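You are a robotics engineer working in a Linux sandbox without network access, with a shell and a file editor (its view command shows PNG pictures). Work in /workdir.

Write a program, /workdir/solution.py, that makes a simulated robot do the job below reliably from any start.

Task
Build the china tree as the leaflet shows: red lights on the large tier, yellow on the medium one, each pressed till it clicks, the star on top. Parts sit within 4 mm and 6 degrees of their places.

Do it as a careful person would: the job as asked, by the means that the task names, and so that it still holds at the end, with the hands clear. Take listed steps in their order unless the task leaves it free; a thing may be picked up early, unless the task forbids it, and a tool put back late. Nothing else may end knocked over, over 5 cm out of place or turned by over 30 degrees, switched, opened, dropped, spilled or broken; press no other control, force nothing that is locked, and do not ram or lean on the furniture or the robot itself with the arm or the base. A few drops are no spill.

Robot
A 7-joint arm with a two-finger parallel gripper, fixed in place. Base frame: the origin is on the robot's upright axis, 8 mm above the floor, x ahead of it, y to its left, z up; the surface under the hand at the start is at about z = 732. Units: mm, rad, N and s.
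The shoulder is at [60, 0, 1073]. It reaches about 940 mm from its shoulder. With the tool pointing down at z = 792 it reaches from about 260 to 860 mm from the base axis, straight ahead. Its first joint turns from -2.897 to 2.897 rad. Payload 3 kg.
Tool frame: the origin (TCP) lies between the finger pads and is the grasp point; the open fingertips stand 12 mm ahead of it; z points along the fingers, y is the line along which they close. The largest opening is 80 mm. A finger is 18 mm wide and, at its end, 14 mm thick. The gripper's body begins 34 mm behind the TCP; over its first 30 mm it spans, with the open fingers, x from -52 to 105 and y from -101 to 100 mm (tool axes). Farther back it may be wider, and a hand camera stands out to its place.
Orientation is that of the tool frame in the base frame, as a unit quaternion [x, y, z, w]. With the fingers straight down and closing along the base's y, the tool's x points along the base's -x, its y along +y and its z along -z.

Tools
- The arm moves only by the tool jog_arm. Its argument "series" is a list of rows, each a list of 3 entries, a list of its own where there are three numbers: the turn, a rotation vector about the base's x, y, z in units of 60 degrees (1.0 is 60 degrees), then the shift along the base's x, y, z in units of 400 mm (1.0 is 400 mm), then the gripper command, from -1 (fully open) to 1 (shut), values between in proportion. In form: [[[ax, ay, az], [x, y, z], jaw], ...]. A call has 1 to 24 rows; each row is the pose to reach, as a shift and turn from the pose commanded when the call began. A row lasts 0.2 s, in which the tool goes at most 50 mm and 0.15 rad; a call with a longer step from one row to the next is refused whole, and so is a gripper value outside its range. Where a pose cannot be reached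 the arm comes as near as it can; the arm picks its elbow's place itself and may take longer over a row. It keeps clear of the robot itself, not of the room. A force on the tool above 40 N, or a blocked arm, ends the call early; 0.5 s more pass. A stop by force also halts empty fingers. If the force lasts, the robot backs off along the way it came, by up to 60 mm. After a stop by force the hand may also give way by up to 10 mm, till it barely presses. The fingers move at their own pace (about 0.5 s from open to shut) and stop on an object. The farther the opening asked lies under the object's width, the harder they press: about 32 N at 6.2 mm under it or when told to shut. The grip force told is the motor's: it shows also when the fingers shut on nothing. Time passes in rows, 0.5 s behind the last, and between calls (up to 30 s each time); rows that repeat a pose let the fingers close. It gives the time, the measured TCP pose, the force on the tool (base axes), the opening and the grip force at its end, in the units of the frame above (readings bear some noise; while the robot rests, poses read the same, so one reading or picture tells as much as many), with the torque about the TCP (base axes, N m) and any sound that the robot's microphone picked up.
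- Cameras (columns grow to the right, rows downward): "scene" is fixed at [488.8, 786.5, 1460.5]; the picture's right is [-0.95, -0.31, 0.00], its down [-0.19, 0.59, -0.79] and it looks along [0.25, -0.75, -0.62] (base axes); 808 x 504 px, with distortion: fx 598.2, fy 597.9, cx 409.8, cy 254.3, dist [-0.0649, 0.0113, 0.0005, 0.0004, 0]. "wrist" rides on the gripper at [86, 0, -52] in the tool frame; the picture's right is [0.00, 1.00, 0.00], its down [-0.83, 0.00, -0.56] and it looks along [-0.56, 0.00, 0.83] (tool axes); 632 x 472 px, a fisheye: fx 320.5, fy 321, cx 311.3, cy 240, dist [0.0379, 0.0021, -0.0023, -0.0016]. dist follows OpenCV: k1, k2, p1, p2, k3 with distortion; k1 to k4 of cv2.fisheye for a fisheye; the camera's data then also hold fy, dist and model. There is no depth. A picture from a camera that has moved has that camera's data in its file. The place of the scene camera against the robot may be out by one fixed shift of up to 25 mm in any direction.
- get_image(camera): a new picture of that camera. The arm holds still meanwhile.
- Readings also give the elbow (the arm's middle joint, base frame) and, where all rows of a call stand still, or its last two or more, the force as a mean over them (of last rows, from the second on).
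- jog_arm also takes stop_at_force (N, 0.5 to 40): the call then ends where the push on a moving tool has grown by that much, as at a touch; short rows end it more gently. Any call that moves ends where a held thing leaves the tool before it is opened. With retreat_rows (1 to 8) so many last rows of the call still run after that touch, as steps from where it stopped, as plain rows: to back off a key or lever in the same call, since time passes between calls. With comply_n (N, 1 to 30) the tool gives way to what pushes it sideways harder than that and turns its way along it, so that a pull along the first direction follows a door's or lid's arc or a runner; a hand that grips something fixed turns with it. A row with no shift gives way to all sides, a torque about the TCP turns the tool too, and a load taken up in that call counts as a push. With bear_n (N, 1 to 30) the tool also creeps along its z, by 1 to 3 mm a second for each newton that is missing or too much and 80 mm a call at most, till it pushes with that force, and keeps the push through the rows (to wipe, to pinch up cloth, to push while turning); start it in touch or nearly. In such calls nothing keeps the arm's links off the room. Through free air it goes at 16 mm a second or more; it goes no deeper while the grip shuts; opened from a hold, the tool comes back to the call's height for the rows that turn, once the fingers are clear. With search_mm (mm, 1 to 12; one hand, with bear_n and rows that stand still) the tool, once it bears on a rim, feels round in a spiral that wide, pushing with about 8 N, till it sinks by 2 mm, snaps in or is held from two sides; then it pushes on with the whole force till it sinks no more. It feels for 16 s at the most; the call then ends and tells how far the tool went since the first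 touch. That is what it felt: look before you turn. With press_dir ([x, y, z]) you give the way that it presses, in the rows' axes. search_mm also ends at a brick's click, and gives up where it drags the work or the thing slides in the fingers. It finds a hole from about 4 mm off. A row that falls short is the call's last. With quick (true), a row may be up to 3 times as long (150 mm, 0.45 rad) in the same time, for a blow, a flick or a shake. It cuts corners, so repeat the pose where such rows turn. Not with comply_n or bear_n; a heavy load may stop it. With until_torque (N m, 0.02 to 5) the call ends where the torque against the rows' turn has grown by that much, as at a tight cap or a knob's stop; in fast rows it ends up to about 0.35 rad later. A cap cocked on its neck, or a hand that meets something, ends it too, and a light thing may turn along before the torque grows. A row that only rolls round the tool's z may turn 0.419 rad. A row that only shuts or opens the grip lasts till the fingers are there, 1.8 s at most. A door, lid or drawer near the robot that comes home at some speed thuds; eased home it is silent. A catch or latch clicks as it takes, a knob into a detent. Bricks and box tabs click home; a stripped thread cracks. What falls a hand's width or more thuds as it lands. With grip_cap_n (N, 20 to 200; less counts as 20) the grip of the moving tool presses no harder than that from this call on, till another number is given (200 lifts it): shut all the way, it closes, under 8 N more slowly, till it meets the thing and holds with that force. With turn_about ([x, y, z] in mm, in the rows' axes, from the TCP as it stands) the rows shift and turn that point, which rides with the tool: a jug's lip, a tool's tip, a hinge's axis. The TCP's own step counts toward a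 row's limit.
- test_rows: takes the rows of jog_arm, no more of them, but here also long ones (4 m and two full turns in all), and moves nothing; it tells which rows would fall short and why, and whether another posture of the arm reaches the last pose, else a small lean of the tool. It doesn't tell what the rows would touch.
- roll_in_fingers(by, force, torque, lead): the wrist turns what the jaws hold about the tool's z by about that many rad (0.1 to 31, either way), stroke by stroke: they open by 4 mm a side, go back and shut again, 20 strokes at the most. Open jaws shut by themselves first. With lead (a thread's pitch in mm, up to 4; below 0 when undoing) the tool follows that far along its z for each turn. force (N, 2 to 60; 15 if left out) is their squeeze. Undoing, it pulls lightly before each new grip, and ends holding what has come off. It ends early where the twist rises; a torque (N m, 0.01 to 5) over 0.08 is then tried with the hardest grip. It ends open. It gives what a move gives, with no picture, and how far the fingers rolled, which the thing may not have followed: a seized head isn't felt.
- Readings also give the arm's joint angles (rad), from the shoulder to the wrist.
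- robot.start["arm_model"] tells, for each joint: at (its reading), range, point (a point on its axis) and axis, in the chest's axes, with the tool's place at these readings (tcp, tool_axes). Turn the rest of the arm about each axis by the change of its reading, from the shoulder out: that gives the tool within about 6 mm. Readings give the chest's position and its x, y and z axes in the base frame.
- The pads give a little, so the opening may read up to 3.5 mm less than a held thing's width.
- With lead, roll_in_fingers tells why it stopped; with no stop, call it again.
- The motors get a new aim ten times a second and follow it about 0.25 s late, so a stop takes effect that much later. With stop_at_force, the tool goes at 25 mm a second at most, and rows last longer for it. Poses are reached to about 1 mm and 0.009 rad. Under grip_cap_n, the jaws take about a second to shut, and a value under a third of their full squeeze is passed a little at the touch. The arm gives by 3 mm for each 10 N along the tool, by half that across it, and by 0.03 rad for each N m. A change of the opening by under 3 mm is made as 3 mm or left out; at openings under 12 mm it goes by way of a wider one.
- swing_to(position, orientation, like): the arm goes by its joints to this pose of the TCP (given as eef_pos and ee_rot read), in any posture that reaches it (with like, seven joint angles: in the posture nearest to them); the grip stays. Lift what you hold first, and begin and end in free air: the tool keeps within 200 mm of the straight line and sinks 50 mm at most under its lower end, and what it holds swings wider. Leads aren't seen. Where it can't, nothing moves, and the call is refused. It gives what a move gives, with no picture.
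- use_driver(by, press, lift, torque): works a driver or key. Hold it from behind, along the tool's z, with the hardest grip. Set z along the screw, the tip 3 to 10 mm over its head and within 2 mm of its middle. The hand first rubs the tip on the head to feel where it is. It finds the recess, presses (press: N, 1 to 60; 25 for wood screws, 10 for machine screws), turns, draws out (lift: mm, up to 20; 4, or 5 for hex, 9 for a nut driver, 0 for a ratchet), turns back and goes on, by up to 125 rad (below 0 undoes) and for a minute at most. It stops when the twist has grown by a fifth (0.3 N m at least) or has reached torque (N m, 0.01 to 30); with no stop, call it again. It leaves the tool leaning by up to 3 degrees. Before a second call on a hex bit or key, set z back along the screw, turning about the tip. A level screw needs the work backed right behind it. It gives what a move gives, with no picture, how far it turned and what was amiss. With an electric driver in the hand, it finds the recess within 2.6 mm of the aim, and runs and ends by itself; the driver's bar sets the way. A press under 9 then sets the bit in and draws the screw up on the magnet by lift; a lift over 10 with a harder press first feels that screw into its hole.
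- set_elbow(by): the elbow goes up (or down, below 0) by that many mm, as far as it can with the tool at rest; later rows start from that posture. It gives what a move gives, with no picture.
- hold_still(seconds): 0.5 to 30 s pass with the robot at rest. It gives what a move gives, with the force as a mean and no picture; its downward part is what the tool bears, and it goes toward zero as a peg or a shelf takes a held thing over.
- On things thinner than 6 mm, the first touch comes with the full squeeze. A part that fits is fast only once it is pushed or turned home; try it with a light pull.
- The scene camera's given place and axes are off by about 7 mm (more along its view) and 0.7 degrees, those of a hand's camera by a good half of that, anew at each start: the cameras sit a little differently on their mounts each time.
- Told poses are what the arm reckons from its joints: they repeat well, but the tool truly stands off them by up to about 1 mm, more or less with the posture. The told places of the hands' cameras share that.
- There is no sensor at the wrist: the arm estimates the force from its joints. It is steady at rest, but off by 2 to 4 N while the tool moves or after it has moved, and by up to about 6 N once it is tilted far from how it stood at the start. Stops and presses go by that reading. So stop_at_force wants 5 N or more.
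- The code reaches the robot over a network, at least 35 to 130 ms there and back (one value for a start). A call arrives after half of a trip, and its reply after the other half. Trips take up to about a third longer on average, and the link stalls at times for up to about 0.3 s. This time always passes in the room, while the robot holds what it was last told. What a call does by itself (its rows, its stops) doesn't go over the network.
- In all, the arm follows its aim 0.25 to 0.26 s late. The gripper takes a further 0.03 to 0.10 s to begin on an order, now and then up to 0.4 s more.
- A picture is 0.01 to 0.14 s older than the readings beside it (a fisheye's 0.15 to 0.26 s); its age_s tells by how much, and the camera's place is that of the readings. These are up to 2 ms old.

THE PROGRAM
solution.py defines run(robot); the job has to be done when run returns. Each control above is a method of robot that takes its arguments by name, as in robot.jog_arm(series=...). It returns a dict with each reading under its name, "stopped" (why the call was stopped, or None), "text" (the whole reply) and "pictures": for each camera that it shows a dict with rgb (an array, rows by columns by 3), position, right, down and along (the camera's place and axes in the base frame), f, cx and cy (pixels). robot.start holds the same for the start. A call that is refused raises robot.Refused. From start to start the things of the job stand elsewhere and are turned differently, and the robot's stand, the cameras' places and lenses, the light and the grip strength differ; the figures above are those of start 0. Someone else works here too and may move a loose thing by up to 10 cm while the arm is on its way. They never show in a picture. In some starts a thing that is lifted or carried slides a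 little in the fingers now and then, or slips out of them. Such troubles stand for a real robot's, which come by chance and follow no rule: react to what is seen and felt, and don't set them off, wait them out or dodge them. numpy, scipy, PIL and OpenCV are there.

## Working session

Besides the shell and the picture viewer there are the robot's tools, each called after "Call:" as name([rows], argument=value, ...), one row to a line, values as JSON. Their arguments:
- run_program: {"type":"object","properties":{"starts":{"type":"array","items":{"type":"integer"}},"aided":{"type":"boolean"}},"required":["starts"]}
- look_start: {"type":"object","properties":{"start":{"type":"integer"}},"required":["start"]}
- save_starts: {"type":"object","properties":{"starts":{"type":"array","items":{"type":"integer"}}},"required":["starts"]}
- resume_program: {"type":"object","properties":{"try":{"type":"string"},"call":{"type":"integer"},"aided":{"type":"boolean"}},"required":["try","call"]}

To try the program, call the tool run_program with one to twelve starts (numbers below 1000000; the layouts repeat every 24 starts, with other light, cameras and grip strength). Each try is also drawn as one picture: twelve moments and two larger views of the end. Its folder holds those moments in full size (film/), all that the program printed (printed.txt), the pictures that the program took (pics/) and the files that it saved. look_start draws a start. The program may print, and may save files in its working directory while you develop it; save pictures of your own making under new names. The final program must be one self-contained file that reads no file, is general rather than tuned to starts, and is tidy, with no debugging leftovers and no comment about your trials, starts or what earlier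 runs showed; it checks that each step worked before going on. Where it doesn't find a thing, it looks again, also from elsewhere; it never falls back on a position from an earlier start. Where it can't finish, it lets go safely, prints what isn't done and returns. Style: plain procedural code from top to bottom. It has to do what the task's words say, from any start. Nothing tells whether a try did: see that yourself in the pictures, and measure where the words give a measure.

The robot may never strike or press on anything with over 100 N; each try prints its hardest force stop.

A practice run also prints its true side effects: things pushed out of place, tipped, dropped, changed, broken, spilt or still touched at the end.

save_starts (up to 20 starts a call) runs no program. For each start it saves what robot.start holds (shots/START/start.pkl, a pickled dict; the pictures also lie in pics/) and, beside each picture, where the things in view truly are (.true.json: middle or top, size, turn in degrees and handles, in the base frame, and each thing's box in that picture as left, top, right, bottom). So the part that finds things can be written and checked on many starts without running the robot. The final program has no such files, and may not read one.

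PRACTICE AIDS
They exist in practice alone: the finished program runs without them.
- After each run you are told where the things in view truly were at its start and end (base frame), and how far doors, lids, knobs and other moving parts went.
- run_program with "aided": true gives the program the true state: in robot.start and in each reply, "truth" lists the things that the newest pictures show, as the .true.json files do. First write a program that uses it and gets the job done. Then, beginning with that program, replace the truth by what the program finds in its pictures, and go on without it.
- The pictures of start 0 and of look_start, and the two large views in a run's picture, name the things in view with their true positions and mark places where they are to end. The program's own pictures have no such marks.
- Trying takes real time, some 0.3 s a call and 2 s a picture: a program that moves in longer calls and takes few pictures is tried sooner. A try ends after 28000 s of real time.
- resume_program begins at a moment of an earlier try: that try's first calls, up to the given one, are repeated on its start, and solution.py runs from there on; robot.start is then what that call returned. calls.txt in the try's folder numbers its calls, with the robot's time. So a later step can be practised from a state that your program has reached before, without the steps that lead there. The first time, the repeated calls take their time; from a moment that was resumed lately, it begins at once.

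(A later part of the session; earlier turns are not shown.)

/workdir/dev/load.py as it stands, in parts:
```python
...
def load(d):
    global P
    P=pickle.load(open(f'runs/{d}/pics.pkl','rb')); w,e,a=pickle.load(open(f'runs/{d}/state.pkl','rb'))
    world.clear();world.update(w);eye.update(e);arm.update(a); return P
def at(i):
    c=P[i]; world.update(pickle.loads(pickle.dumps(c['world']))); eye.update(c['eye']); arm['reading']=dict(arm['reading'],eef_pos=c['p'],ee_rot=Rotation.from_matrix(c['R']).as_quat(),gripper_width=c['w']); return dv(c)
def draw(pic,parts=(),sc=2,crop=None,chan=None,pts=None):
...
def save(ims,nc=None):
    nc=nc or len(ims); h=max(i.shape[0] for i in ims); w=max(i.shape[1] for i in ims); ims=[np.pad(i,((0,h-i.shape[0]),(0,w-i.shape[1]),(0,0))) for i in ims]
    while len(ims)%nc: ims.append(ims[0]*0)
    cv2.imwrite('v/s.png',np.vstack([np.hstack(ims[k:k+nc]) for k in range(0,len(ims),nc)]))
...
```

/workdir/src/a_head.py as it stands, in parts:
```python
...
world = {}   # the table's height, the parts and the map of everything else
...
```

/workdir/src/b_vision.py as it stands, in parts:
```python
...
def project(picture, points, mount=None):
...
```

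```bash
cd /workdir && cat src/b_vision.py src/e_survey.py
```

```text
# ---------------------------------------------------------------- pictures

def camera_pose(picture, mount=None):
    """The camera's place and axes (rows), corrected by the mount's error."""
    mount = eye["mount"] if mount is None else mount
    return picture["position"] + mount[:3] @ picture["axes"], turn(mount[3:] * DEG).T @ picture["axes"]


def project(picture, points, mount=None):
    place, axes = camera_pose(picture, mount)
    seen = (points - place) @ axes.T
    radius = np.hypot(seen[..., 0], seen[..., 1]) + 1e-9
    angle = np.minimum(np.arctan2(radius, seen[..., 2]), 1.4)
    scale = angle * np.polyval([*picture["dist"][3::-1], 1], angle ** 2) / radius
    return seen[..., :2] * scale[..., None] * [picture["f"], picture["fy"]] + [picture["cx"], picture["cy"]]


def sample(image, pixels):
    return ndimage.map_coordinates(image, [pixels[..., 1], pixels[..., 0]], order=1, output=np.float32)


def ramp(value, low, high):
    return np.clip((value - low) / (high - low), 0, 1)


def develop(raw):
    """Add to a picture how much each pixel looks like each material, and where the hand hides the view."""
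    picture = dict(raw, position=np.array(raw["position"], float))
    picture["axes"] = Rotation.from_matrix([raw["right"], raw["down"], raw["along"]]).as_matrix()
    position, axes, opening = raw["hand"]
    clear = np.zeros(raw["rgb"].shape[:2], np.uint8)
    cv2.circle(clear, (int(raw["cx"]), int(raw["cy"])), int(1.07 * raw["f"]), 1, -1)
    for piece in finger_pieces(opening) + [box_points([20], np.linspace(-100, 100, 9), [-35, -70])]:
        pixels = project(picture, piece @ axes.T + position)
        cv2.fillConvexPoly(clear, cv2.convexHull(pixels.astype(np.int32)), 0)
    margin = 9 if eye["mount"].any() else 41
    picture["clear"] = cv2.erode(clear, np.ones((margin, margin), np.uint8))

    logs = np.log(cv2.GaussianBlur(raw["rgb"].astype(np.float32), (0, 0), 0.8) + 4)
    chroma = logs[..., ::2] - logs[..., 1:2]
    if "wood" not in eye:
        eye["wood"] = np.median(chroma[picture["clear"] > 0], axis=0)
    warm, blue = np.moveaxis(chroma - eye["wood"], -1, 0)
    soft_warm, soft_blue = cv2.blur(warm, (3, 3)), cv2.blur(blue, (3, 3))
    picture["dark"] = -raw["rgb"][..., 0].astype(np.float32) / 100
    picture["shade"] = -logs[..., 1]
    picture["green"] = ramp(-warm, 0.08, 0.18) * ramp(blue, 0.3, 0.2)
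    picture["red"] = ramp(warm + 0.8 * np.minimum(blue, 0.1), 0.25, 0.7)
    picture["yellow"] = picture["star"] = ramp(-blue - 0.7 * abs(warm), 0.08, 0.4)
    picture["teak"] = ramp(warm, 0.1, 0.22)
    picture["white"] = ramp(soft_blue, 0.02, 0.1) * ramp(abs(soft_warm + 0.04), 0.12, 0.07)
    picture["wood"] = ramp(abs(soft_warm), 0.09, 0.05) * ramp(abs(soft_blue + 0.03), 0.105, 0.075)
    return picture


def looks_like(pictures, colour, points):
    """For each picture how much each point has this colour; nan where it is out of view."""
    values = []
    for picture in pictures:
        pixels = project(picture, points)
        values.append(np.where(sample(picture["clear"], pixels) > 0.99, sample(picture[colour], pixels), np.nan))
    return np.array(values)


def mean_seen(values, axis=None, unseen=0.0):
    return (np.nansum(values, axis) + 1e-6 * unseen) / (np.sum(~np.isnan(values), axis) + 1e-6)


def level_grid(centre, reach, pitch):
    steps = np.arange(-round(reach / pitch), round(reach / pitch) + 1) * pitch
    return np.stack(np.meshgrid(steps, steps, [0.0], indexing="ij"), -1)[:, :, 0] + centre


def mean_under(image, mask):
    return cv2.filter2D(image.astype(np.float32), -1, (mask / mask.sum()).astype(np.float32),
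                        borderType=cv2.BORDER_CONSTANT)


# ---------------------------------------------------------------- measuring by edges

def outlines(part, viewpoint):
    """The colour that fills a part's outlines, the outlines (closed curves) and which points face the camera."""
    kind = part["kind"]
    if kind == "block":
        curves = on_part(part, BLOCK_HOLES[:, None] + 3.2 * level(circle(16)))
        return "dark", curves, np.ones(curves.shape[:2], bool)
    if kind == "plinth":
        curves = on_part(part, 73 * level(circle(120)) + 8.5 * UP)[None]
        return "white", curves, np.ones(curves.shape[:2], bool)
    view = (viewpoint - part["pos"]) @ part["axes"]
    if kind in RIM_RADIUS:
        points = rim(kind, 160)
        slope = np.sum((view - points)[:, :2] * unit(points[:, :2]), 1) / (view[2] - RIM_HEIGHT)
        facing = (slope > (-0.3 if kind == "small" else -0.6)) & (slope < 1.3)
        return "dark", on_part(part, points)[None], facing[None]
    near = unit(view * [1, 1, 0])
    side = np.cross(UP, near)
    along, radius = LIGHT_SHAPE.T
    taper = np.where(along > 12, -np.gradient(radius, along), 0)
    back = np.clip(taper * (view[2] - along) / (view @ near), -0.95, 0.95)
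    flank = [np.outer(along, UP) + radius[:, None] * (np.outer(sign * np.sqrt(1 - back ** 2), side)
                                                      - np.outer(back, near)) for sign in (1, -1)]
    arc = np.linspace(0, np.pi, 11)[1:-1, None]
    end = along[0] * UP + radius[0] * (np.sign(view[2] - along[0]) * np.sin(arc) * near - np.cos(arc) * side)
    points = np.concatenate([flank[0], flank[1][::-1], end])
    return kind, on_part(part, points)[None], (abs(points[:, 2] + 1) > 3)[None]


def find_edges(picture, part, reach, mount):
    """Search across a part's predicted outlines for the true ones."""
    colour, curves, facing = outlines(part, camera_pose(picture, mount)[0])
    pixels = project(picture, curves, mount)
    tangent = unit(np.roll(pixels, -1, 1) - np.roll(pixels, 1, 1))
    normal = tangent[..., ::-1] * [1, -1]
    normal *= np.sign(np.sum(normal * (pixels - pixels.mean(1, keepdims=True)), (1, 2), keepdims=True))
    steps = np.arange(-reach - 1, reach + 1.01, 0.2)
    lines = pixels[:, :, None] + normal[:, :, None] * steps[:, None]
    drop = -5 * ndimage.gaussian_filter1d(sample(picture[colour], lines), 4, order=1, mode="nearest")
    if part["state"] != "held" or part["kind"] in RIM_RADIUS:
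        facing = facing & (sample(picture["clear"], lines).min(-1) > 0.99)
    return pixels + normal * steps[drop.argmax(-1)][..., None], normal, facing & (drop.max(-1) > 0.06), facing


def fit(part, pictures, freedom, frame=np.eye(3), reaches=(6, 3, 2), mount_freedom=(0,) * 6):
    """Fit a part's pose, and the camera's mount if that is left free, to the edges in the pictures.

    A freedom is the expected error along and about the frame's axes (mm, degrees). Returns the
    part at its new pose, the mount, and the share of its visible outline that lies on an edge."""
    scale = np.array([*freedom, *mount_freedom], float)
    free = np.flatnonzero(scale)

    def apply(x):
        change = np.zeros(12)
        change[free] = x * scale[free]
        moved = dict(part, pos=part["pos"] + frame @ change[:3], axes=turn(frame @ change[3:6] * DEG) @ part["axes"])
        return moved, eye["mount"] + change[6:]

    def misfit(x, edges):
        moved, mount = apply(x)
        gaps = [0.3 * x]
        for picture, (pixels, normal, found, _) in zip(pictures, edges):
            curves = outlines(moved, camera_pose(picture, mount)[0])[1]
            gaps.append(np.sum((project(picture, curves, mount) - pixels) * normal, -1)[found])
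        return np.concatenate(gaps)

    x = np.zeros(len(free))
    for reach in reaches:
        moved, mount = apply(x)
        edges = [find_edges(picture, moved, reach, mount) for picture in pictures]
        x = least_squares(misfit, x, loss="soft_l1" if reach > 3 else "cauchy", f_scale=0.6, args=(edges,),
                          max_nfev=25).x
    on_edge = np.sum(abs(misfit(x, edges)[len(x):]) < 1.0)
    return *apply(x), on_edge / sum(max(visible.sum(), 0.3 * visible.size) for *_, visible in edges)


# ---------------------------------------------------------------- finding the parts

def find_shape(kind, pictures, centre, reach):
    """Roughly find the plinth, a tier or the block, with its foot at the centre's height,
    by its colour, its size and the bare table round it."""
    colour, height = {"plinth": ("white", 9), "block": ("teak", 16)}.get(kind, ("green", RIM_HEIGHT))
    grid = level_grid(centre + height * UP, reach + 130, 4)
    inside = mean_seen(looks_like(pictures, colour, grid), 0, 0.4)
    around = np.nan_to_num(np.fmax.reduce(looks_like(pictures, "wood", grid)), nan=0.5)
    offsets = level_grid(0, 140, 4)
    best_score, best = 0.4, None
    for yaw in np.arange(0, 180, 4) * DEG if kind == "block" else [0.0]:
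        if kind == "block":
            beyond = (abs(offsets @ turn_z(yaw)) - BLOCK_SIZE / 2)[..., :2].max(-1)
        else:
            beyond = np.linalg.norm(offsets, axis=-1) - RIM_RADIUS.get(kind, 74)
        score = mean_under(inside, (beyond < 0) & (beyond > -30)) - mean_under(inside, (beyond > 2) & (beyond < 16))
        if centre[2] < world["table"] + 20:
            score *= ramp(mean_under(around, (beyond > 12) & (beyond < 26)), 0.1, 0.5)
        if score.max() > best_score:
            position = grid.reshape(-1, 3)[score.argmax()] - height * UP
            best_score, best = score.max(), new_part(kind, position, turn_z(yaw))
    return best


def hole_contrast(pictures, centres):
    """How much darker than their edge these spots are."""
    middle = looks_like(pictures, "shade", centres[..., None, :] + 1.3 * level(circle(3)))
    edge = looks_like(pictures, "shade", centres[..., None, :] + 5.5 * level(circle(6)))
    return mean_seen(np.clip(middle.mean(-1) - edge.mean(-1), -0.2, 0.6), (0, -1))


def align(part, pictures):
    """Settle a roughly found part: a tier by its lobes and sockets, the block by its holes."""
    kind = part["kind"]
    if kind == "plinth":
        return part
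    shifts = level_grid(part["pos"], 12, 2).reshape(-1, 1, 1, 3)
    if kind == "block":
        axes = turn_z(yaw_of(part) + np.add(*combinations([0, 180], np.arange(-6, 7, 2))) * DEG)
        score = hole_contrast(pictures, shifts + BLOCK_HOLES @ axes.transpose(0, 2, 1))
    else:
        axes = turn_z(np.arange(0, 45, 5) * DEG)
        inner, outer = (looks_like(pictures, "dark", shifts + rim(kind, 64, outward) @ axes.transpose(0, 2, 1))
                        for outward in (-2.5, 2.5))
        score = mean_seen(np.clip(inner - outer, -0.6, 0.6), (0, -1))
    i, j = np.unravel_index(score.argmax(), score.shape)
    return dict(part, pos=shifts[i, 0, 0], axes=axes[j])


def face_sockets(tier, pictures):
    """Turn a tier's frame by whole lobes, so that it fits the sockets and the lights in them."""
    if tier["kind"] not in SOCKET_RADIUS:
        return tier
    filled = [light["socket"] for light in lights_on(tier)]

    def score(choice):
        holes = on_part(choice, sockets(tier["kind"]))
        lit = mean_seen(looks_like(pictures, COLOUR[tier["kind"]], holes[:, None] + np.outer([9, 13, 17], UP)), (0, -1))
        return np.where(np.isin(range(4), filled), lit, hole_contrast(pictures, holes)).sum()

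    return max((dict(tier, axes=tier["axes"] @ turn_z(angle)) for angle in circle(8)), key=lambda t: round(score(t), 3))


def stands_in(colour, pictures, hole):
    """Whether a light of this colour, or the star, stands in the hole."""
    heights = [20, 28, 36] if colour == "star" else [4, 10, 16]
    return mean_seen(looks_like(pictures, colour, hole + np.outer(heights, UP))) > 0.7


def match_light(colour, picture, centre):
    """The lying light that fits best close to this spot, and how well it fits (0 to 1)."""
    grid = level_grid(centre, 36, 0.75)
    image = mean_seen(looks_like([picture], colour, grid), 0).astype(np.float32)
    offsets = level_grid(0, 27, 0.75)
    view = unit(camera_pose(picture)[0] - centre)
    best_score, best = 0.0, None
    for yaw in circle(90):
        along, across, _ = np.moveaxis(offsets @ turn_z(yaw), -1, 0)
        radius = np.interp(along + 8.5, *LIGHT_SHAPE.T, left=-1, right=-1)
        stretch = np.hypot(1, view @ level(yaw + np.pi / 2) / view[2])
        template = ramp(radius * stretch - abs(across), -0.5, 1).astype(np.float32)
        score = cv2.matchTemplate(image, template, cv2.TM_CCORR) * 2
        score /= cv2.matchTemplate(image ** 2, cv2.dilate(template, np.ones((11, 11))), cv2.TM_CCORR) + np.sum(template ** 2)
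        if score.max() > best_score:
            i, j = np.add(np.unravel_index(score.argmax(), score.shape), len(offsets) // 2)
            axes = turn_z(yaw) @ turn([0, np.pi / 2, 0])
            best_score, best = score.max(), new_part(colour, grid[i, j] - 8.5 * level(yaw), axes)
    return best, best_score


def find_lights(colour, pictures, centre, reach):
    """The lights of one colour that lie at the centre's height, the surest first."""
    grid = level_grid(centre, reach, 3)
    fill = mean_seen(looks_like(pictures, colour, grid), 0)
    radius = np.linalg.norm(level_grid(0, 30, 3), axis=-1)
    score = mean_under(fill, radius < 9) - 2 * mean_under(fill, (radius > 22) & (radius < 30))
    peaks = (score == ndimage.maximum_filter(score, 7)) & (score > 0.15) & (room_to_edge(grid) > 5)
    found = []
    for spot in grid[peaks][np.argsort(-score[peaks])][:10]:
        views = [picture for picture in pictures
                 if looks_like([picture], colour, spot + 3 * level(circle(6))).mean() > 0.3
                 and not np.isnan(looks_like([picture], colour, spot + 20 * level(circle(8))).sum())
                 and in_sight(camera_pose(picture)[0], spot)]
        if views:
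            light, quality = match_light(colour, min(views, key=lambda p: apart(p["position"], spot)), spot)
            if quality > 0.7 and all(apart(middle_of(light), middle_of(other)) > 9 for other in found):
                found.append(light)
    return found


def middle_of(light):
    return on_part(light, 8.5 * UP)


# ---------------------------------------------------------------- getting to know the table

def work_direction():
    """The heading from the shoulder to the green parts, by the fixed camera."""
    scene = arm["robot"].start["pictures"]["scene"]
    red, green, blue = np.moveaxis(cv2.blur(scene["rgb"], (5, 5)) + 4.0, -1, 0)
    rows, columns = np.nonzero((green > 1.25 * red) & (green > 1.15 * blue))
    rays = np.stack([(columns - scene["cx"]) / scene["f"], (rows - scene["cy"]) / scene["f"], np.ones(len(rows))], -1)
    rays = rays @ np.array([scene["right"], scene["down"], scene["along"]])
    rays = rays[rays[:, 2] < -0.1]
    spots = scene["position"] + rays * (world["table"] + 30 - scene["position"][2]) / rays[:, 2:] - arm["shoulder"]
    spots = spots[np.hypot(spots[:, 0], spots[:, 1]) < 950]
    if len(spots) < 200:
        return heading(arm["pos"] - arm["shoulder"])
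    return np.percentile(heading(spots), [2, 98]).mean()


def overview(stations):
    """Pictures from high over the table; a station is a distance and an angle from the work direction."""
    pictures = []
    for distance, angle in stations:
        azimuth = world["direction"] + angle * DEG
        position = arm["shoulder"] * [1, 1, 0] + distance * level(azimuth) + (world["table"] + 350) * UP
        poses = rank(position, tool_axes(np.array([azimuth + np.pi]), -0.55), 0, 80, 0)
        if poses:
            with suppress(arm["robot"].Refused):
                travel(poses[0])
            pictures.append(take_picture())
    return pictures


def find_large_parts(pictures):
    """Find the block and whatever china stands loose; tell what is not found."""
    missing = []
    for kind in ("block", *PROFILE):
        if kind not in world or world[kind]["state"] == "loose":
            part = find_shape(kind, pictures, world["centre"], 650)
            if part is None:
                missing.append(kind)
            elif kind not in world or apart(part["pos"], world[kind]["pos"]) > 8 or world[kind]["pos"][2] > part["pos"][2] + 8:
                view = [min(pictures, key=lambda p: apart(p["position"], part["pos"]))]
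                set_pose(world.setdefault(kind, part), face_sockets(align(part, view), view))
    return missing


def find_loose_lights(pictures):
    """Find the lights that lie about; tell the colours of which too few are found."""
    world["lights"] = [light for light in world["lights"] if light["state"] != "loose"]
    for colour in LIGHTS:
        lying = find_lights(colour, pictures, world["centre"] + LIGHT_RADIUS * UP, 750)
        world["lights"] += lying[:4 - len(lights_of(colour))]
    return [colour for colour in LIGHTS if len(lights_of(colour)) < 4]


def lights_of(colour, *states):
    return [light for light in world["lights"] if light["kind"] == colour and (light["state"] in states or not states)]


def set_pose(part, found):
    """Give a part a new pose, and take along what stands in it."""
    for other in all_parts():
        if other["state"] != "loose" and other.get("holder") == part["kind"]:
            other["pos"] = on_part(found, (other["pos"] - part["pos"]) @ part["axes"])
            other["axes"] = found["axes"] @ part["axes"].T @ other["axes"]
    part["pos"], part["axes"] = found["pos"], found["axes"]


def lights_on(tier):
    return [light for light in world["lights"] if light["state"] in ("started", "fitted") and light["holder"] == tier["kind"]]


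def measure(part, picture):
    """Measure the block, the plinth or a tier in a close picture; tell how far it is from where it was."""
    kind = part["kind"]
    freedom = {"plinth": (3, 3, 0, 0, 0, 0), "block": (3, 3, 3, 0, 0, 2)}.get(kind, (3, 3, 1, 0.5, 0.5, 3))
    if kind in RIM_RADIUS and apart(picture["position"], part["pos"]) > 130:
        freedom = (3, 3, 0, 0, 0, 3)
    found, _, quality = fit(part, [picture], freedom)
    if quality < (0.8 if kind == "block" else 0.7):
        upright = dict(part, axes=turn_z(yaw_of(part)))
        for rough in (upright, find_shape(kind, [picture], part["pos"], 120)):
            if rough:
                other, _, other_quality = fit(align(rough, [picture]), [picture], freedom)
                if other_quality > quality + 0.05:
                    found, quality = other, other_quality
    if quality < 0.55:
        raise Trouble(f"the {kind} part is not where it was")
    moved = apart(found["pos"], part["pos"])
    if kind in RIM_RADIUS:
        lobes = round((yaw_of(part) - yaw_of(found)) / (45 * DEG))
        found["axes"] = found["axes"] @ turn_z(lobes * 45 * DEG)
        moved += RIM_RADIUS[kind] * abs(wrap(yaw_of(part) - yaw_of(found))) / 2
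        if part["state"] == "loose" and (moved > 8 or apart(picture["position"], part["pos"]) < 130):
            found = face_sockets(found, [picture])
    set_pose(part, found)
    return moved


def free_spots(room, ignore=()):
    """Places on the table, in easy reach, with this much room round them."""
    spots = level_grid(world["centre"], 600, 25).reshape(-1, 3)
    spots = spots[(abs(apart(spots, arm["shoulder"]) - 540) < 180) & (room_to_edge(spots) > max(room, 70))]
    return spots[distance_to_all(spots + 5 * UP, ignore) > room]


def touch_table(picture):
    """Feel the table's height with the shut fingers, near the block."""
    spots = free_spots(50)
    spots = spots[looks_like([picture], "wood", spots[:, None] + level_grid(0, 40, 5).reshape(-1, 3))[0].min(1) > 0.2]
    spots = spots[np.argsort(apart(spots, world["block"]["pos"]))[:40]]
    axes = tool_axes(heading(spots - arm["shoulder"]) + np.pi, 0)
    pose = best(rank(spots + FINGERTIP * UP, axes, apart(spots, world["block"]["pos"]) / 100, 20, 60), "feel the table")
    travel(pose)
    rise(-25, opening=14, pace=8)
    above = feel_down(pose["pos"][2] - 35, 0)
    if above < 1.5:
        raise Trouble("the table is not felt")
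    set_table(tool_pose()[0][2] - FINGERTIP)


def set_table(height):
    change = (height - world["table"]) * UP
    for part in all_parts():
        part["pos"] = part["pos"] + change
    world.update({"table": height, "centre": world["centre"] + change, "map corner": world["map corner"] + change})


def calibrate():
    """Turn the hand over the block's holes to learn how the camera sits; see what stands in the holes."""
    block = world["block"]
    close_up = look_down_on(block["pos"], 230)
    measure(block, close_up)
    height, block["pos"][2] = block["pos"][2], world["table"]
    set_table(height)
    world["star"] = dict(new_part("star", on_part(block, STAR_HOLE), block["axes"], "standing"), holder="block")
    touch_table(close_up)
    position = on_part(block, BLOCK_HOLES.mean(0)) + 90 * UP
    pictures, places = [], []
    for azimuth in heading(position - arm["shoulder"]) + np.array([2.8, 0.8, -1.2]):
        travel(best(rank(position, tool_axes(np.array([azimuth]), 0), 0, 80, 0), "look at the block"))
        pictures.append(take_picture())
        measure(block, pictures[-1])
        places.append(block["pos"])
    equations = [np.hstack([np.eye(3), -picture["axes"].T]) for picture in pictures] + [[[0, 0, 9, 0, 0, 0]]]
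    answer = np.linalg.lstsq(np.concatenate(equations), np.append(places, 9 * world["table"]), rcond=None)[0]
    eye["mount"][:3] += answer[3:]
    found, eye["mount"], quality = fit(dict(block, pos=answer[:3]), pictures, (3, 3, 0, 0.1, 0.1, 2),
                                       mount_freedom=(4, 4, 4, 0.5, 0.5, 0.5))
    if quality < 0.7 or np.linalg.norm(eye["mount"][:3]) > 22:
        eye["mount"] = np.zeros(6)
        raise Trouble("the views of the block do not agree")
    set_pose(block, found)
    find_standing_lights(pictures)


def find_standing_lights(pictures):
    world["lights"] = [light for light in world["lights"] if light["state"] != "standing"]
    for hole in on_part(world["block"], BLOCK_HOLES):
        for colour in LIGHTS:
            if stands_in(colour, pictures, hole):
                world["lights"].append(dict(new_part(colour, hole, np.eye(3), "standing"), holder="block"))


def survey():
    """Look over the whole table, and farther afield if something is missing."""
    if "direction" not in world:
        world["direction"] = work_direction()
        world["centre"] = arm["shoulder"] * [1, 1, 0] + 620 * level(world["direction"]) + world["table"] * UP
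        world.update({"map corner": world["centre"], "room map": np.arange(-150.0, 300, 10).reshape(1, 1, -1)})
    pictures = []
    for stations in ([(500, 0), (500, -30), (720, -22), (720, 0), (720, 22), (500, 30)],
                     [(650, 48), (480, 65), (420, 15), (420, -15), (480, -65), (650, -48), (800, -12), (800, 12)]):
        pictures += overview(stations)
        missing = find_large_parts(pictures)
        if "block" in missing:
            continue
        if not eye["mount"].any():
            map_room(pictures)
            calibrate()
            pictures = [develop(picture) for picture in pictures]
            missing = find_large_parts(pictures)
        map_room(pictures)
        missing += find_loose_lights(pictures)
        if not missing:
            return
    if not eye["mount"].any() or any(kind not in world for kind in PROFILE):
        raise Trouble("not found: " + ", ".join(missing))
```

```bash
cd /workdir && cat dev/debug.py mk.sh lg dev/ed.py dev/load.py; ls runs | tail -5
```

```text
# ======== development instrumentation (not part of the final program)
import time as _time, pickle as _pickle, traceback as _tb, builtins as _b, sys as _sys, zlib as _zlib
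_RESUME = None
np.set_printoptions(precision=1, suppress=True, linewidth=200)
_D = {'depth': 0, 'calls': 0, 'pics': [], 'truth': None}
def _log(*a):
    with open('log.txt', 'a') as f: _b.print(f"{_D['calls']:4d} " + ' ' * _D['depth'] + ' '.join(str(x) for x in a), file=f)
def _fmt(v):
    if isinstance(v, dict) and 'kind' in v: return f"{v['kind']}@{v['pos']}/{(heading(v['axes'][:,2]) if lean_of(v)>1 else yaw_of(v))/DEG:.1f}/{lean_of(v)/DEG:.1f}"
    if isinstance(v, dict) and 'joints' in v: return f"pose{v['pos']} q{v['joints']} c{v['cost']:.1f}"
    if isinstance(v, dict) or callable(v): return ''
    if isinstance(v, float): return f'{v:.2f}'
    if isinstance(v, np.ndarray): return str(v) if v.size <= 7 and v.ndim < 2 else ''
    if isinstance(v, list) and v and isinstance(v[0], dict): return f'<{len(v)}>'
    return str(v)[:60]
def _wrap(name, enter=True):
    f = globals()[name]
    def g(*a, **k):
        s = name + ' ' + ' '.join(_fmt(x) for x in a)
        if enter: _log(s)
        _D['depth'] += 1
        try: r = f(*a, **k)
        except Exception as e:
            _D['depth'] -= 1
            if not getattr(e, 'seen', 0): _log('!!', s, repr(e)); e.seen = 1
            raise
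        _D['depth'] -= 1
        if not enter:
            x = ''
            if name in ('measure', 'refind', 'check_held', 'stem_showing'): s = name + ' ' + _fmt(a[0]); x = f"q{_D.get('q', 0):.2f} " + _true(a[0])
            _log(s, '->', _fmt(r), x)
        return r
    globals()[name] = g
def _true(part):
    T = [t for t in _D['truth'] or [] if part['kind'] in t['name']]
    if not T: return ''
    c = on_part(part, {'plinth': 43.5, 'large': 39, 'medium': 37, 'small': 42, 'block': 10, 'star': 20.5}.get(part['kind'], 8.5) * UP)
    t = min(T, key=lambda t: np.linalg.norm(t['centre'] - c))
    return f"true{t['centre'] - c} y{t['yaw']} t{t['tilt']}"
for _n in 'survey calibrate clear_round_plinth place_plinth seat_tier take_lying bring_to_hand start_in_socket press_home fit_star move_aside lay_down stand_up take_from_block press_in put_away drag_out stand_star inspect'.split():
    if _n in globals(): _wrap(_n)
for _n in 'measure refind check_held feel_down peck travel set_table find_large_parts find_loose_lights is_seated grasp stem_showing'.split(): _wrap(_n, False)
_fit = fit
def fit(*a, **k):
    r = _fit(*a, **k); _D['q'] = r[2]
    if k.get('reaches', (0,))[0] >= 12: _log('fit', _fmt(r[0]), f'q{r[2]:.2f}', _true(r[0]), arm['held']['pos'][2] - on_part(r[0], sockets(r[0]['kind']))[apart(on_part(r[0], sockets(r[0]['kind'])), arm['pos']).argmin(), 2].round(1) if arm['held'] and arm['held']['kind'] in LIGHTS else '')
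    return r
class _Robot:
    def __init__(s, r): s.r = r; s.start = r.start; s.Refused = r.Refused
    def __getattr__(s, n):
        def f(**k):
            r = getattr(s.r, n)(**k); _D['calls'] += 1
            if n == 'get_image':
                _D['truth'] = r.get('truth'); c = dict(r['pictures'][k['camera']]); p, R = tool_pose()
                c.update(tag=f"c{_D['calls']}", p=p, R=R, w=arm['reading']['gripper_width'], truth=r.get('truth'), eye=_pickle.loads(_pickle.dumps(eye)),
                         world=_pickle.loads(_pickle.dumps({k: v for k, v in world.items() if not k.endswith(' map')})))
                _D['pics'].append(c); _log('pic', len(_D['pics']) - 1)
            elif r.get('heard') or np.linalg.norm(r['wrist_force']) > 12 or r['stopped'] and (k.get('stop_at_force', 0) > 9 or 'asked' not in r['stopped']):
                _log('*', r.get('heard'), (r['stopped'] or '')[:30], r['eef_pos'], r['wrist_force'], r['gripper_width'], *[f"{t['name'][:3]}{t['centre'][2]:.0f}/{t['tilt']}" for t in r.get('truth') or [] if np.linalg.norm(np.subtract(t['centre'], r['eef_pos'])) < 75])
            if n == 'jog_arm' and _sys._getframe(2).f_code.co_name == 'start_in_socket' and len(k['series']) == 1:
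                _D['push'] = _D.get('push', '') + f"{_sys._getframe(2).f_locals['mouth'][2] - r['eef_pos'][2]:.1f}/{r['wrist_force'][2]:.0f} "
            elif _D.get('push'): _log('push', _D.pop('push'))
            _watch(n, k, r)
            return r
        return f
def _watch(n, k, r):
    T = r.get('truth'); O = _D.get('last'); _D['last'] = T
    if not T or not O or n == 'get_image' or len(T) != len(O): return
    if [t['name'] for t in T] != [t['name'] for t in O]: return
    for t, o in zip(T, O):
        if 'christ' in t['name']: continue
        d = np.subtract(t['centre'], o['centre'])
        if arm['held'] and arm['held']['kind'] in t['name'] and np.linalg.norm(o['centre'] - tool_pose()[0]) < 45:
            R = Rotation.from_quat(r['ee_rot']).as_matrix(); e = (t['centre'] - np.array(r['eef_pos'])) @ R - (o['centre'] - tool_pose()[0]) @ tool_pose()[1]
            if np.linalg.norm(e) > 1.9: _log('~~ in hand', n, t['name'][:6], e, t['yaw'], t['tilt'], r['gripper_width'])
        elif np.linalg.norm(d) > 2.1 or abs(t['tilt'] - o['tilt']) > 2:
            _log('~~ moved', n, t['name'][:6], o['centre'], d, t['yaw'] - o['yaw'], t['tilt'], 'tcp', r['eef_pos'], r['gripper_width'])
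_attempt = attempt
_D['states'] = {}; _D['step'] = 0
def attempt(name, *a):
    _D['step'] += 1
    if _RESUME:
        if _D['step'] < _RESUME[1]: return True
        if _D['step'] == _RESUME[1]:
            w, e, m = _pickle.loads(_zlib.decompress(_pickle.load(open(f'/workdir/runs/{_RESUME[0]}/states.pkl', 'rb'))[_RESUME[1]]))
            world.update(w); eye.update(e); arm.update(m)
    _D['states'][_D['step']] = _zlib.compress(_pickle.dumps((dict(world, **{k: v.astype(np.float16) for k, v in world.items() if k.endswith(' map')}), eye, {k: v for k, v in arm.items() if k != 'robot'})), 1)
    _log('== step', _D['step'], name)
    return _attempt(name, *a)
_run = run
def run(robot):
    t = _time.time()
    try: _run(_Robot(robot))
    except Exception: _log(_tb.format_exc()); print(_tb.format_exc()[-600:])
    _log('end', _time.time() - t, _time.process_time(), eye['mount'])
    _pickle.dump(_D['states'], open('states.pkl', 'wb'))
    _pickle.dump(_D['pics'], open('pics.pkl', 'wb'))
    _pickle.dump((world, eye, {k: v for k, v in arm.items() if k != 'robot'}), open('state.pkl', 'wb'))
#!/bin/bash
cd /workdir; cat src/*.py | sed -e :a -e '/^\n*$/{$d;N;ba' -e '}' > solution.py
if [ "$1" != final ]; then cat dev/debug.py >> solution.py; [ -n "$1" ] && echo "_RESUME = ('$1', $2)" >> solution.py && grep "== step $2 " runs/$1/log.txt; fi
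python -c "import ast;ast.parse(open('solution.py').read())"
#!/bin/bash
# lg run [from] [to] [extra grep -v]
awk -v a=${2:-0} -v b=${3:-99999} '$1+0>=a && $1+0<=b || $1+0==0&&NR>3' /workdir/runs/$1/log.txt | grep -v -e travel -e ' pic ' -e find_large -e set_table -e put_away -e "${4:-zzz}" | sed 's/  */ /g' | cut -c1-190
import re
def sub(f,a,b):
    s=open(f).read(); assert s.count(a)==1,(f,a,s.count(a)); open(f,'w').write(s.replace(a,b))
def fn(f,name,new):
    s=open(f).read(); m=re.search(r'^def %s\(.*?(?=^\S|\Z)'%name,s,re.S|re.M); assert m,name
    open(f,'w').write(s[:m.start()]+(new.strip('\n')+'\n\n\n' if new else '')+s[m.end():])
A,B,C,D,S,F=['src/'+n for n in 'a_head.py b_vision.py c_hand.py d_move.py e_survey.py f_job.py'.split()]; G='dev/debug.py'
import glob,pickle,time,sys
for _f in sorted(glob.glob('/workdir/src/*.py')): exec(open(_f).read())
np.set_printoptions(precision=2,suppress=True,linewidth=170)
def load(d):
    global P
    P=pickle.load(open(f'runs/{d}/pics.pkl','rb')); w,e,a=pickle.load(open(f'runs/{d}/state.pkl','rb'))
    world.clear();world.update(w);eye.update(e);arm.update(a); return P
def at(i):
    c=P[i]; world.update(pickle.loads(pickle.dumps(c['world']))); eye.update(c['eye']); arm['reading']=dict(arm['reading'],eef_pos=c['p'],ee_rot=Rotation.from_matrix(c['R']).as_quat(),gripper_width=c['w']); return dv(c)
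def draw(pic,parts=(),sc=2,crop=None,chan=None,pts=None):
    im=pic['rgb'][:,:,::-1].copy() if chan is None else np.dstack([(pic[chan]*255).clip(0,255).astype(np.uint8)]*3)
    im=cv2.resize(im,None,fx=sc,fy=sc,interpolation=cv2.INTER_CUBIC)
    L=[] if pts is None else [pts]
    for p in parts:
        _,cu,f=outlines(p,camera_pose(pic)[0]); L.append(cu[f])
    for X in L:
        for u in project(pic,X): cv2.circle(im,tuple(((u+.5)*sc-.5).round().astype(int)),1,(255,255,0),-1)
    if crop: im=im[int(crop[1]*sc):int(crop[3]*sc),int(crop[0]*sc):int(crop[2]*sc)]
    return im
def save(ims,nc=None):
    nc=nc or len(ims); h=max(i.shape[0] for i in ims); w=max(i.shape[1] for i in ims); ims=[np.pad(i,((0,h-i.shape[0]),(0,w-i.shape[1]),(0,0))) for i in ims]
    while len(ims)%nc: ims.append(ims[0]*0)
    cv2.imwrite('v/s.png',np.vstack([np.hstack(ims[k:k+nc]) for k in range(0,len(ims),nc)]))
def dv(c): return develop(dict(c,hand=(c['p'],c['R'],c['w'])))
026_start2
027_start2
028_start2
029_start0
029_start2
```

```bash
cd /workdir && grep -n "== step" runs/029_start0/log.txt; ./lg 029_start0 400 9999 | tail -90
```

```text
1:   0 == step 1 finding the parts
35:  36 == step 2 starting red light 1
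59:  73 == step 3 starting red light 2
75: 101 == step 4 starting red light 3
104: 148 == step 5 starting red light 4
135: 196 == step 6 clearing round the plinth
156: 230 == step 7 the plinth
161: 235 == step 8 the large tier
191: 255 == step 9 clicking the red lights
228: 300 == step 10 starting yellow light 1
```

```bash
cd /workdir && sed -n '161,400p' runs/029_start0/log.txt | grep -v -e travel -e find_large | sed 's/  */ /g' | cut -c1-170
```

```text
 235 == step 8 the large tier
 235 seat_tier large
 238 pic 30
 238 measure plinth@[675.9 55.7 732.3]/0.0/0.0 -> 0.21 q0.93 true[1.1 1.3 0.2] y-90.0 t0
 241 pic 31
 241 measure large@[475.5 363.9 731.9]/85.6/0.2 -> 1.52 q0.93 true[-0.5 1. 0.1] y41.0 t0
 243 feel_down 804.89 0 -> 0.11 
 244 grasp large@[475.5 363.9 731.9]/85.6/0.2 [475.5 363.9 804.9] 73 53 -> True 
 245 ~~ moved jog_arm red tr [387.0, 371.0, 770.0] [ 0. 0. 88.] 0.0 0 tcp [475.6, 363.8, 892.4] 53.4
 245 ~~ moved jog_arm red tr [482.0, 454.0, 771.0] [-1. 0. 87.] 0.0 1 tcp [475.6, 363.8, 892.4] 53.4
 245 ~~ moved jog_arm red tr [469.0, 276.0, 770.0] [ 0. 0. 88.] 0.0 1 tcp [475.6, 363.8, 892.4] 53.4
 245 ~~ moved jog_arm red tr [564.0, 358.0, 770.0] [ 0. 0. 87.] 0.0 1 tcp [475.6, 363.8, 892.4] 53.4
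 248 pic 32
 248 fit large@[675.4 56.9 838.4]/50.9/0.5 q0.94 true[ 0.3 1. -0.4] y6.0 t0 
 249 ~~ moved jog_arm red tr [607.0, 114.0, 877.0] [ 0. -1. -16.] -1.0 0 tcp [675.6, 56.1, 896.0] 53.4
 249 ~~ moved jog_arm red tr [732.0, 127.0, 876.0] [ 1. -1. -14.] -1.0 1 tcp [675.6, 56.1, 896.0] 53.4
 249 ~~ moved jog_arm red tr [620.0, -11.0, 876.0] [ -1. -1. -15.] 0.0 1 tcp [675.6, 56.1, 896.0] 53.4
 249 ~~ moved jog_arm red tr [745.0, 2.0, 875.0] [ 0. -2. -14.] 0.0 1 tcp [675.6, 56.1, 896.0] 53.4
 250 ~~ moved jog_arm red tr [607.0, 113.0, 861.0] [ 0. 0. -57.] 1.0 0 tcp [675.6, 56.0, 838.8] 53.4
 250 ~~ moved jog_arm red tr [733.0, 126.0, 862.0] [ -1. 0. -57.] 0.0 1 tcp [675.6, 56.0, 838.8] 53.4
 250 ~~ moved jog_arm red tr [619.0, -12.0, 861.0] [ 0. 0. -57.] 0.0 1 tcp [675.6, 56.0, 838.8] 53.4
 250 ~~ moved jog_arm red tr [745.0, 0.0, 861.0] [ 0. 0. -57.] 0.0 1 tcp [675.6, 56.0, 838.8] 53.4
 250 feel_down 838.64 4 9 2.00 -> 0.16 
 250 peck [675.5 55.7 838.6] 53.00 -> [0. 0. 0.] 
 255 pic 33
 255 measure large@[675.7 55.7 765.7]/50.4/0.3 -> 0.33 q0.93 true[0.2 1.1 0.3] y6.0 t0
 255 is_seated large -> True 
 255 == step 9 clicking the red lights
 255 press_home red@[732.6 124.7 789.2]/-34.4/0.3 large@[675.7 55.7 765.7]/50.4/0.3
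 258 pic 34
 258 measure large@[675.8 56. 766.2]/50.4/0.3 -> 0.33 q0.85 true[ 0.2 0.8 -0.2] y6.0 t0
 260 feel_down 837.55 4 -> -0.15 
 261 * None [715.6, 104.2, 836.5] [2.0, -0.8, 19.2] 39.0 lar805/0 red804/1
 262 * snap [716.9, 105.8, 832.6] [-0.2, 1.9, 21.3] 39.0 lar806/1 red799/1
 262 ~~ moved jog_arm red tr [732.0, 126.0, 804.0] [ 0. 0. -5.] 0.0 1 tcp [716.9, 105.8, 832.6] 39.0
 264 press_home red@[607. 113.1 790. ]/-34.8/0.3 large@[675.8 56. 766.2]/50.4/0.3
 270 pic 35
 270 measure large@[675.7 55.7 765.5]/50.5/0.3 -> 0.37 q0.86 true[0.2 1.2 0.5] y6.0 t0
 272 feel_down 836.81 4 -> 0.59 
 273 * None [627.4, 95.6, 835.8] [-3.0, -1.6, 21.6] 39.4 lar805/0 red804/0
 274 * snap [625.1, 97.2, 832.4] [-5.2, 1.1, 24.9] 39.7 lar806/1 red798/1
 274 ~~ moved jog_arm red tr [608.0, 113.0, 804.0] [-1. 1. -6.] 0.0 1 tcp [625.1, 97.2, 832.4] 39.7
 274 ~~ moved jog_arm red tr [745.0, 0.0, 804.0] [0. 1. 2.] 0.0 1 tcp [625.1, 97.2, 832.4] 39.7
 275 ~~ moved jog_arm red tr [745.0, 1.0, 806.0] [ 0. -1. -2.] 0.0 1 tcp [627.8, 95.1, 837.7] 39.4
 276 press_home red@[618.9 -13.1 789.8]/-35.2/0.3 large@[675.7 55.7 765.5]/50.5/0.3
 282 pic 36
 282 measure large@[676.2 55.7 765.9]/50.4/0.3 -> 0.52 q0.85 true[-0.2 1.4 0.1] y6.0 t0
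 284 feel_down 837.29 4 -> 0.21 
 285 * None [636.3, 7.5, 835.8] [-2.6, -1.3, 21.3] 39.0 lar805/0 red804/1
 286 * snap [634.5, 5.1, 832.2] [-2.5, 0.4, 23.6] 39.4 lar806/1 red798/1
 286 ~~ moved jog_arm red tr [733.0, 126.0, 799.0] [ 0. -1. 3.] 0.0 1 tcp [634.5, 5.1, 832.2] 39.4
 286 ~~ moved jog_arm red tr [620.0, -12.0, 804.0] [ 0. -1. -6.] 0.0 1 tcp [634.5, 5.1, 832.2] 39.4
 287 ~~ moved jog_arm red tr [733.0, 125.0, 802.0] [ 0. 1. -3.] 0.0 0 tcp [636.6, 7.7, 837.6] 39.4
 288 press_home red@[745. -1.3 789.6]/-36.1/0.3 large@[676.2 55.7 765.9]/50.4/0.3
 294 pic 37
 294 measure large@[676.4 56.1 766.1]/50.4/0.2 -> 0.47 q0.87 true[ 0.4 0.9 -0.1] y6.0 t0
 296 feel_down 837.42 4 -> -0.02 
 297 * None [724.9, 16.3, 836.5] [2.4, 0.5, 18.6] 39.0 lar805/0 red804/1
 298 * snap [726.7, 14.9, 832.6] [-0.4, 1.1, 20.8] 39.4 lar806/1 red799/1
 298 ~~ moved jog_arm red tr [746.0, 0.0, 804.0] [ 0. 0. -5.] 0.0 1 tcp [726.7, 14.9, 832.6] 39.4
 300 == step 10 starting yellow light 1
 300 bring_to_hand medium@[ 700.5 -121.6 732.3]/0.0/0.0
 306 pic 38
 306 measure medium@[ 701.2 -123. 731.4]/0.5/0.4 -> 1.78 q0.77 true[-0.1 1.2 0.6] y-89.0 t0
 308 feel_down 800.43 0 -> -0.23 
 309 grasp medium@[ 701.2 -123. 731.4]/0.5/0.4 [ 701.2 -123. 800.4] 59 39 -> True 
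 310 * None stopped in row 4: the held thi [701.3, -123.2, 881.0] [-1.3, 0.7, -0.2] 0.0
 310 ~~ in hand jog_arm medium [-2.7 -0.3 80.8] -91.0 0 0.0
 310 put_away 
 310 survey 
 315 pic 39
 318 pic 40
 321 pic 41
 324 pic 42
 327 pic 43
 330 pic 44
 330 find_loose_lights <6> -> [] 
 330 bring_to_hand medium@[ 704.5 -121.6 732.3]/0.0/0.0
 333 pic 45
 333 measure medium@[ 703.2 -122.1 731.6]/-0.9/0.0 -> 1.89 q0.89 true[0.8 1.1 0.4] y-91.0 t0
 335 feel_down 800.59 0 -> -0.19 
 336 grasp medium@[ 703.2 -122.1 731.6]/-0.9/0.0 [ 703.2 -122.1 800.6] 59 39 -> True 
 342 feel_down 801.01 4 9 -> 1.79 
 344 take_lying yellow@[ 504.1 -399.9 738.5]/-92.0/90.0
 350 pic 46
 350 refind yellow@[ 504.8 -399.9 738.5]/-92.0/90.0 -> True q0.89 true[ 0.5 1.4 -0.5] y0.0 t90
 352 feel_down 747.10 3 -> -0.10 
 354 grasp yellow@[ 504.8 -399.9 738.5]/-92.0/90.0 [ 504.4 -412.9 747.1] 22 12.40 -> True 
 354 start_in_socket yellow@[ 504.8 -399.9 738.4]/-92.0/90.0 medium@[528.5 292.4 732.3]/77.0/0.0
 359 pic 47
 359 measure medium@[529. 292.4 732.3]/72.6/0.0 -> 2.92 q0.88 true[-0. 0.6 -0.3] y-17.0 t0
 359 check_held yellow@[588.3 277.8 854.9]/167.0/0.3 -> 2.51 q0.43 true[-0.3 1.3 -0.4] y-28.0 t1
 359 !! start_in_socket yellow@[ 504.8 -399.9 738.4]/-92.0/90.0 medium@[528.5 292.4 732.3]/77.0/0.0 Trouble('a light has slid in the fingers')
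 359 put_away 
 359 !! put_away Trouble('no room or reach to put the yellow part down')
 359 put_away 
 359 !! put_away Trouble('no room or reach to put the yellow part down')
 359 end 403.56761145591736 16.10600202 [ 3. -2.2 2.5 0.1 -0.2 0.2]
```

```bash
cd /workdir && cat > /tmp/t.py <<'E'
exec(open('dev/load.py').read())
load('029_start0')
ims=[]
for i in (47,):
    pic=at(i)
    L=[l for l in world['lights'] if l['state']=='held'][0]
    u=project(pic,L['pos']).astype(int)
    crop=(u[0]-60,u[1]-70,u[0]+60,u[1]+60)
    ims+= [draw(pic,[L],4,crop),draw(pic,[L],4,crop,'yellow')]
    ims.append(draw(pic,[],1))
save(ims)
E
python /tmp/t.py; grep check_held runs/029_start*/log.txt | cut -c1-170
```

```text
runs/029_start0/log.txt:  61  check_held red@[566.7 361.5 857.6]/176.0/0.1 -> 0.18 q0.37 true[ 0.3  0.5 -0.1] y-3.0 t1
runs/029_start0/log.txt:  88  check_held red@[473.9 279.1 855.7]/101.2/0.2 -> 1.27 q0.51 true[-0.9  1.9 -0.2] y-94.0 t2
runs/029_start0/log.txt: 135  check_held red@[483.9 454.2 858.7]/-124.4/0.2 -> 0.80 q0.40 true[ 0.1  0.8 -0.2] y100.0 t1
runs/029_start0/log.txt: 182  check_held red@[388.  373.2 857.8]/-34.8/0.2 -> 1.35 q0.54 true[-0.   1.8 -0.3] y-170.0 t1
runs/029_start0/log.txt: 359  check_held yellow@[588.3 277.8 854.9]/167.0/0.3 -> 2.51 q0.43 true[-0.3  1.3 -0.4] y-28.0 t1
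runs/029_start2/log.txt:  62  check_held red@[ 93.  659.7 860.1]/-162.4/0.2 -> 0.29 q0.40 true[ 0.  -0.7 -0.6] y18.0 t0
runs/029_start2/log.txt: 101  check_held red@[ 93.2 658.7 859.8]/-162.8/0.3 -> 0.00 q0.46 true[-0.2  0.4 -0.3] y17.0 t1
runs/029_start2/log.txt: 159  check_held red@[ 99.1 533.9 859.1]/122.3/0.2 -> 0.88 q0.46 true[-0.1 -1.   0.4] y-133.0 t1
```

View /workdir/v/s.png

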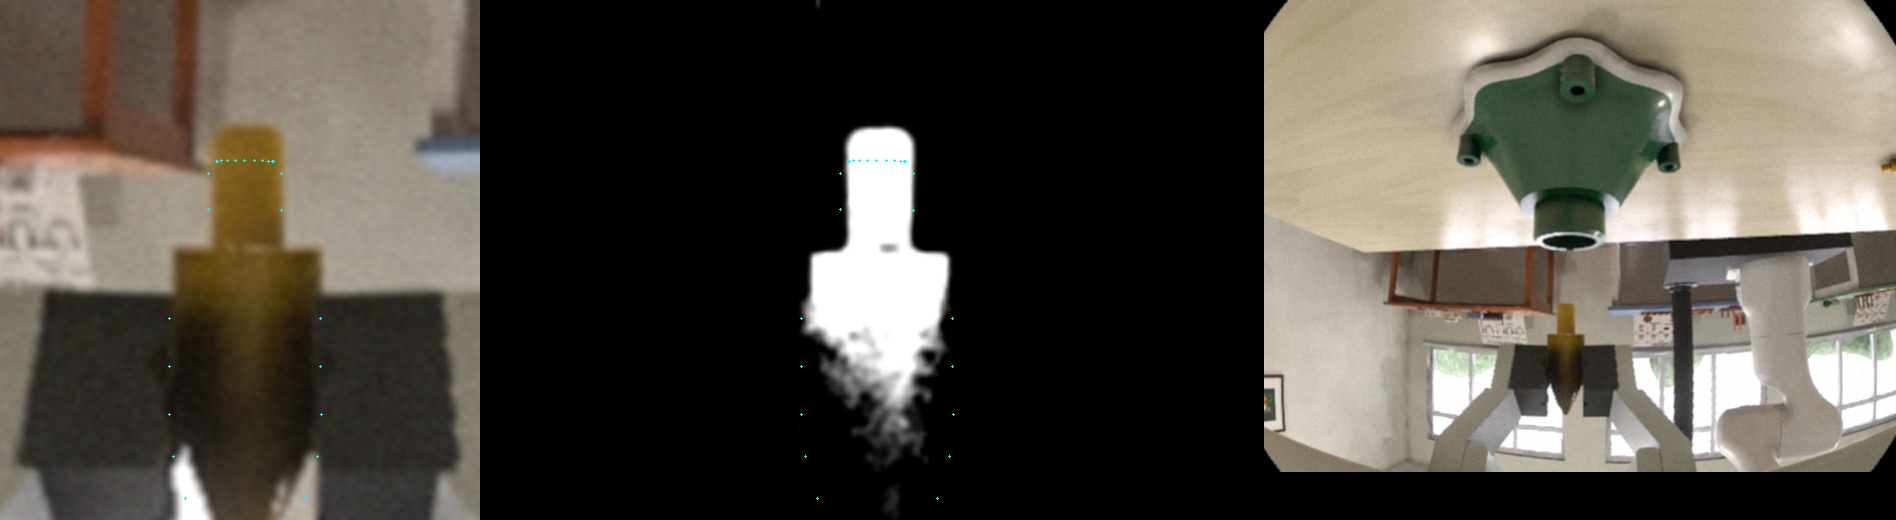

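```bash
cd /workdir && grep -e '!!' -e bring -e '== step' runs/029_start2/log.txt | sed 's/  */ /g' | cut -c1-330 | head -20; python - <<'E'
import pickle,glob,json,numpy as np
for s in range(24):
    f=glob.glob(f'shots/{s}/start.pkl')
    if not f: continue
    d=pickle.load(open(f[0],'rb'))
    T=json.load(open(glob.glob(f'shots/{s}/pics/*scene*.true.json')[0]))
    T=T if isinstance(T,list) else T.get('things',T)
    h=[np.degrees(np.arctan2(t['centre'][1],t['centre'][0]-60)) for t in T if 'centre' in t and ('light' in t['name'] or 'tier' in t['name'] or 'plinth' in t['name'])]
    p=[t['centre'] for t in T if 'plinth' in t['name']]
    print(s, round(d['joint angles'][0],2), int(min(h)),int(max(h)), [(int(np.hypot(c[0]-60,c[1])),int(np.degrees(np.arctan2(c[1],c[0]-60)))) for c in p])
E
```

```text
 0 == step 1 finding the parts
 36 == step 2 starting red light 1
 36 bring_to_hand large@[152.5 761.4 734.6]/5.0/0.0
 76 == step 3 starting red light 2
 76 bring_to_hand large@[ 32.9 593.1 734.6]/47.4/0.0
 114 == step 4 starting red light 3
 172 == step 5 starting red light 4
 205 !! travel pose[-40.9 653.8 777.6] q[ 2.5 0.9 -0.7 1.6 -0.2 1. 1.9] c8.1 Refused('it found no way there; nothing moved')
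 205 !! put_away Trouble('no room or reach to put the red part down')
 205 !! put_away Trouble('no room or reach to put the red part down')
 205 !! put_away Trouble('no room or reach to put the red part down')
0 -1.02 -36 27 [(619, 5)]
1 0.46 24 77 [(787, 58)]
2 -0.0 26 83 [(521, 69)]
3 0.24 26 85 [(626, 68)]
4 0.54 -32 36 [(658, 11)]
5 1.18 19 76 [(659, 52)]
6 0.49 -22 43 [(691, 22)]
7 0.61 -17 38 [(584, 20)]
8 0.1 33 81 [(794, 57)]
9 0.69 17 79 [(700, 59)]
10 1.13 28 84 [(704, 64)]
11 -1.28 -63 -6 [(622, -29)]
12 0.95 -10 41 [(688, 23)]
13 0.86 28 91 [(698, 65)]
14 0.48 -29 43 [(468, 24)]
15 1.24 0 50 [(662, 34)]
16 0.63 -30 31 [(539, 12)]
17 0.53 -16 48 [(637, 30)]
18 0.83 -16 49 [(442, 31)]
19 0.64 -23 37 [(688, 15)]
20 0.2 -24 35 [(563, 17)]
21 1.09 23 81 [(669, 63)]
22 0.79 -25 39 [(651, 14)]
23 0.71 10 80 [(766, 51)]
```

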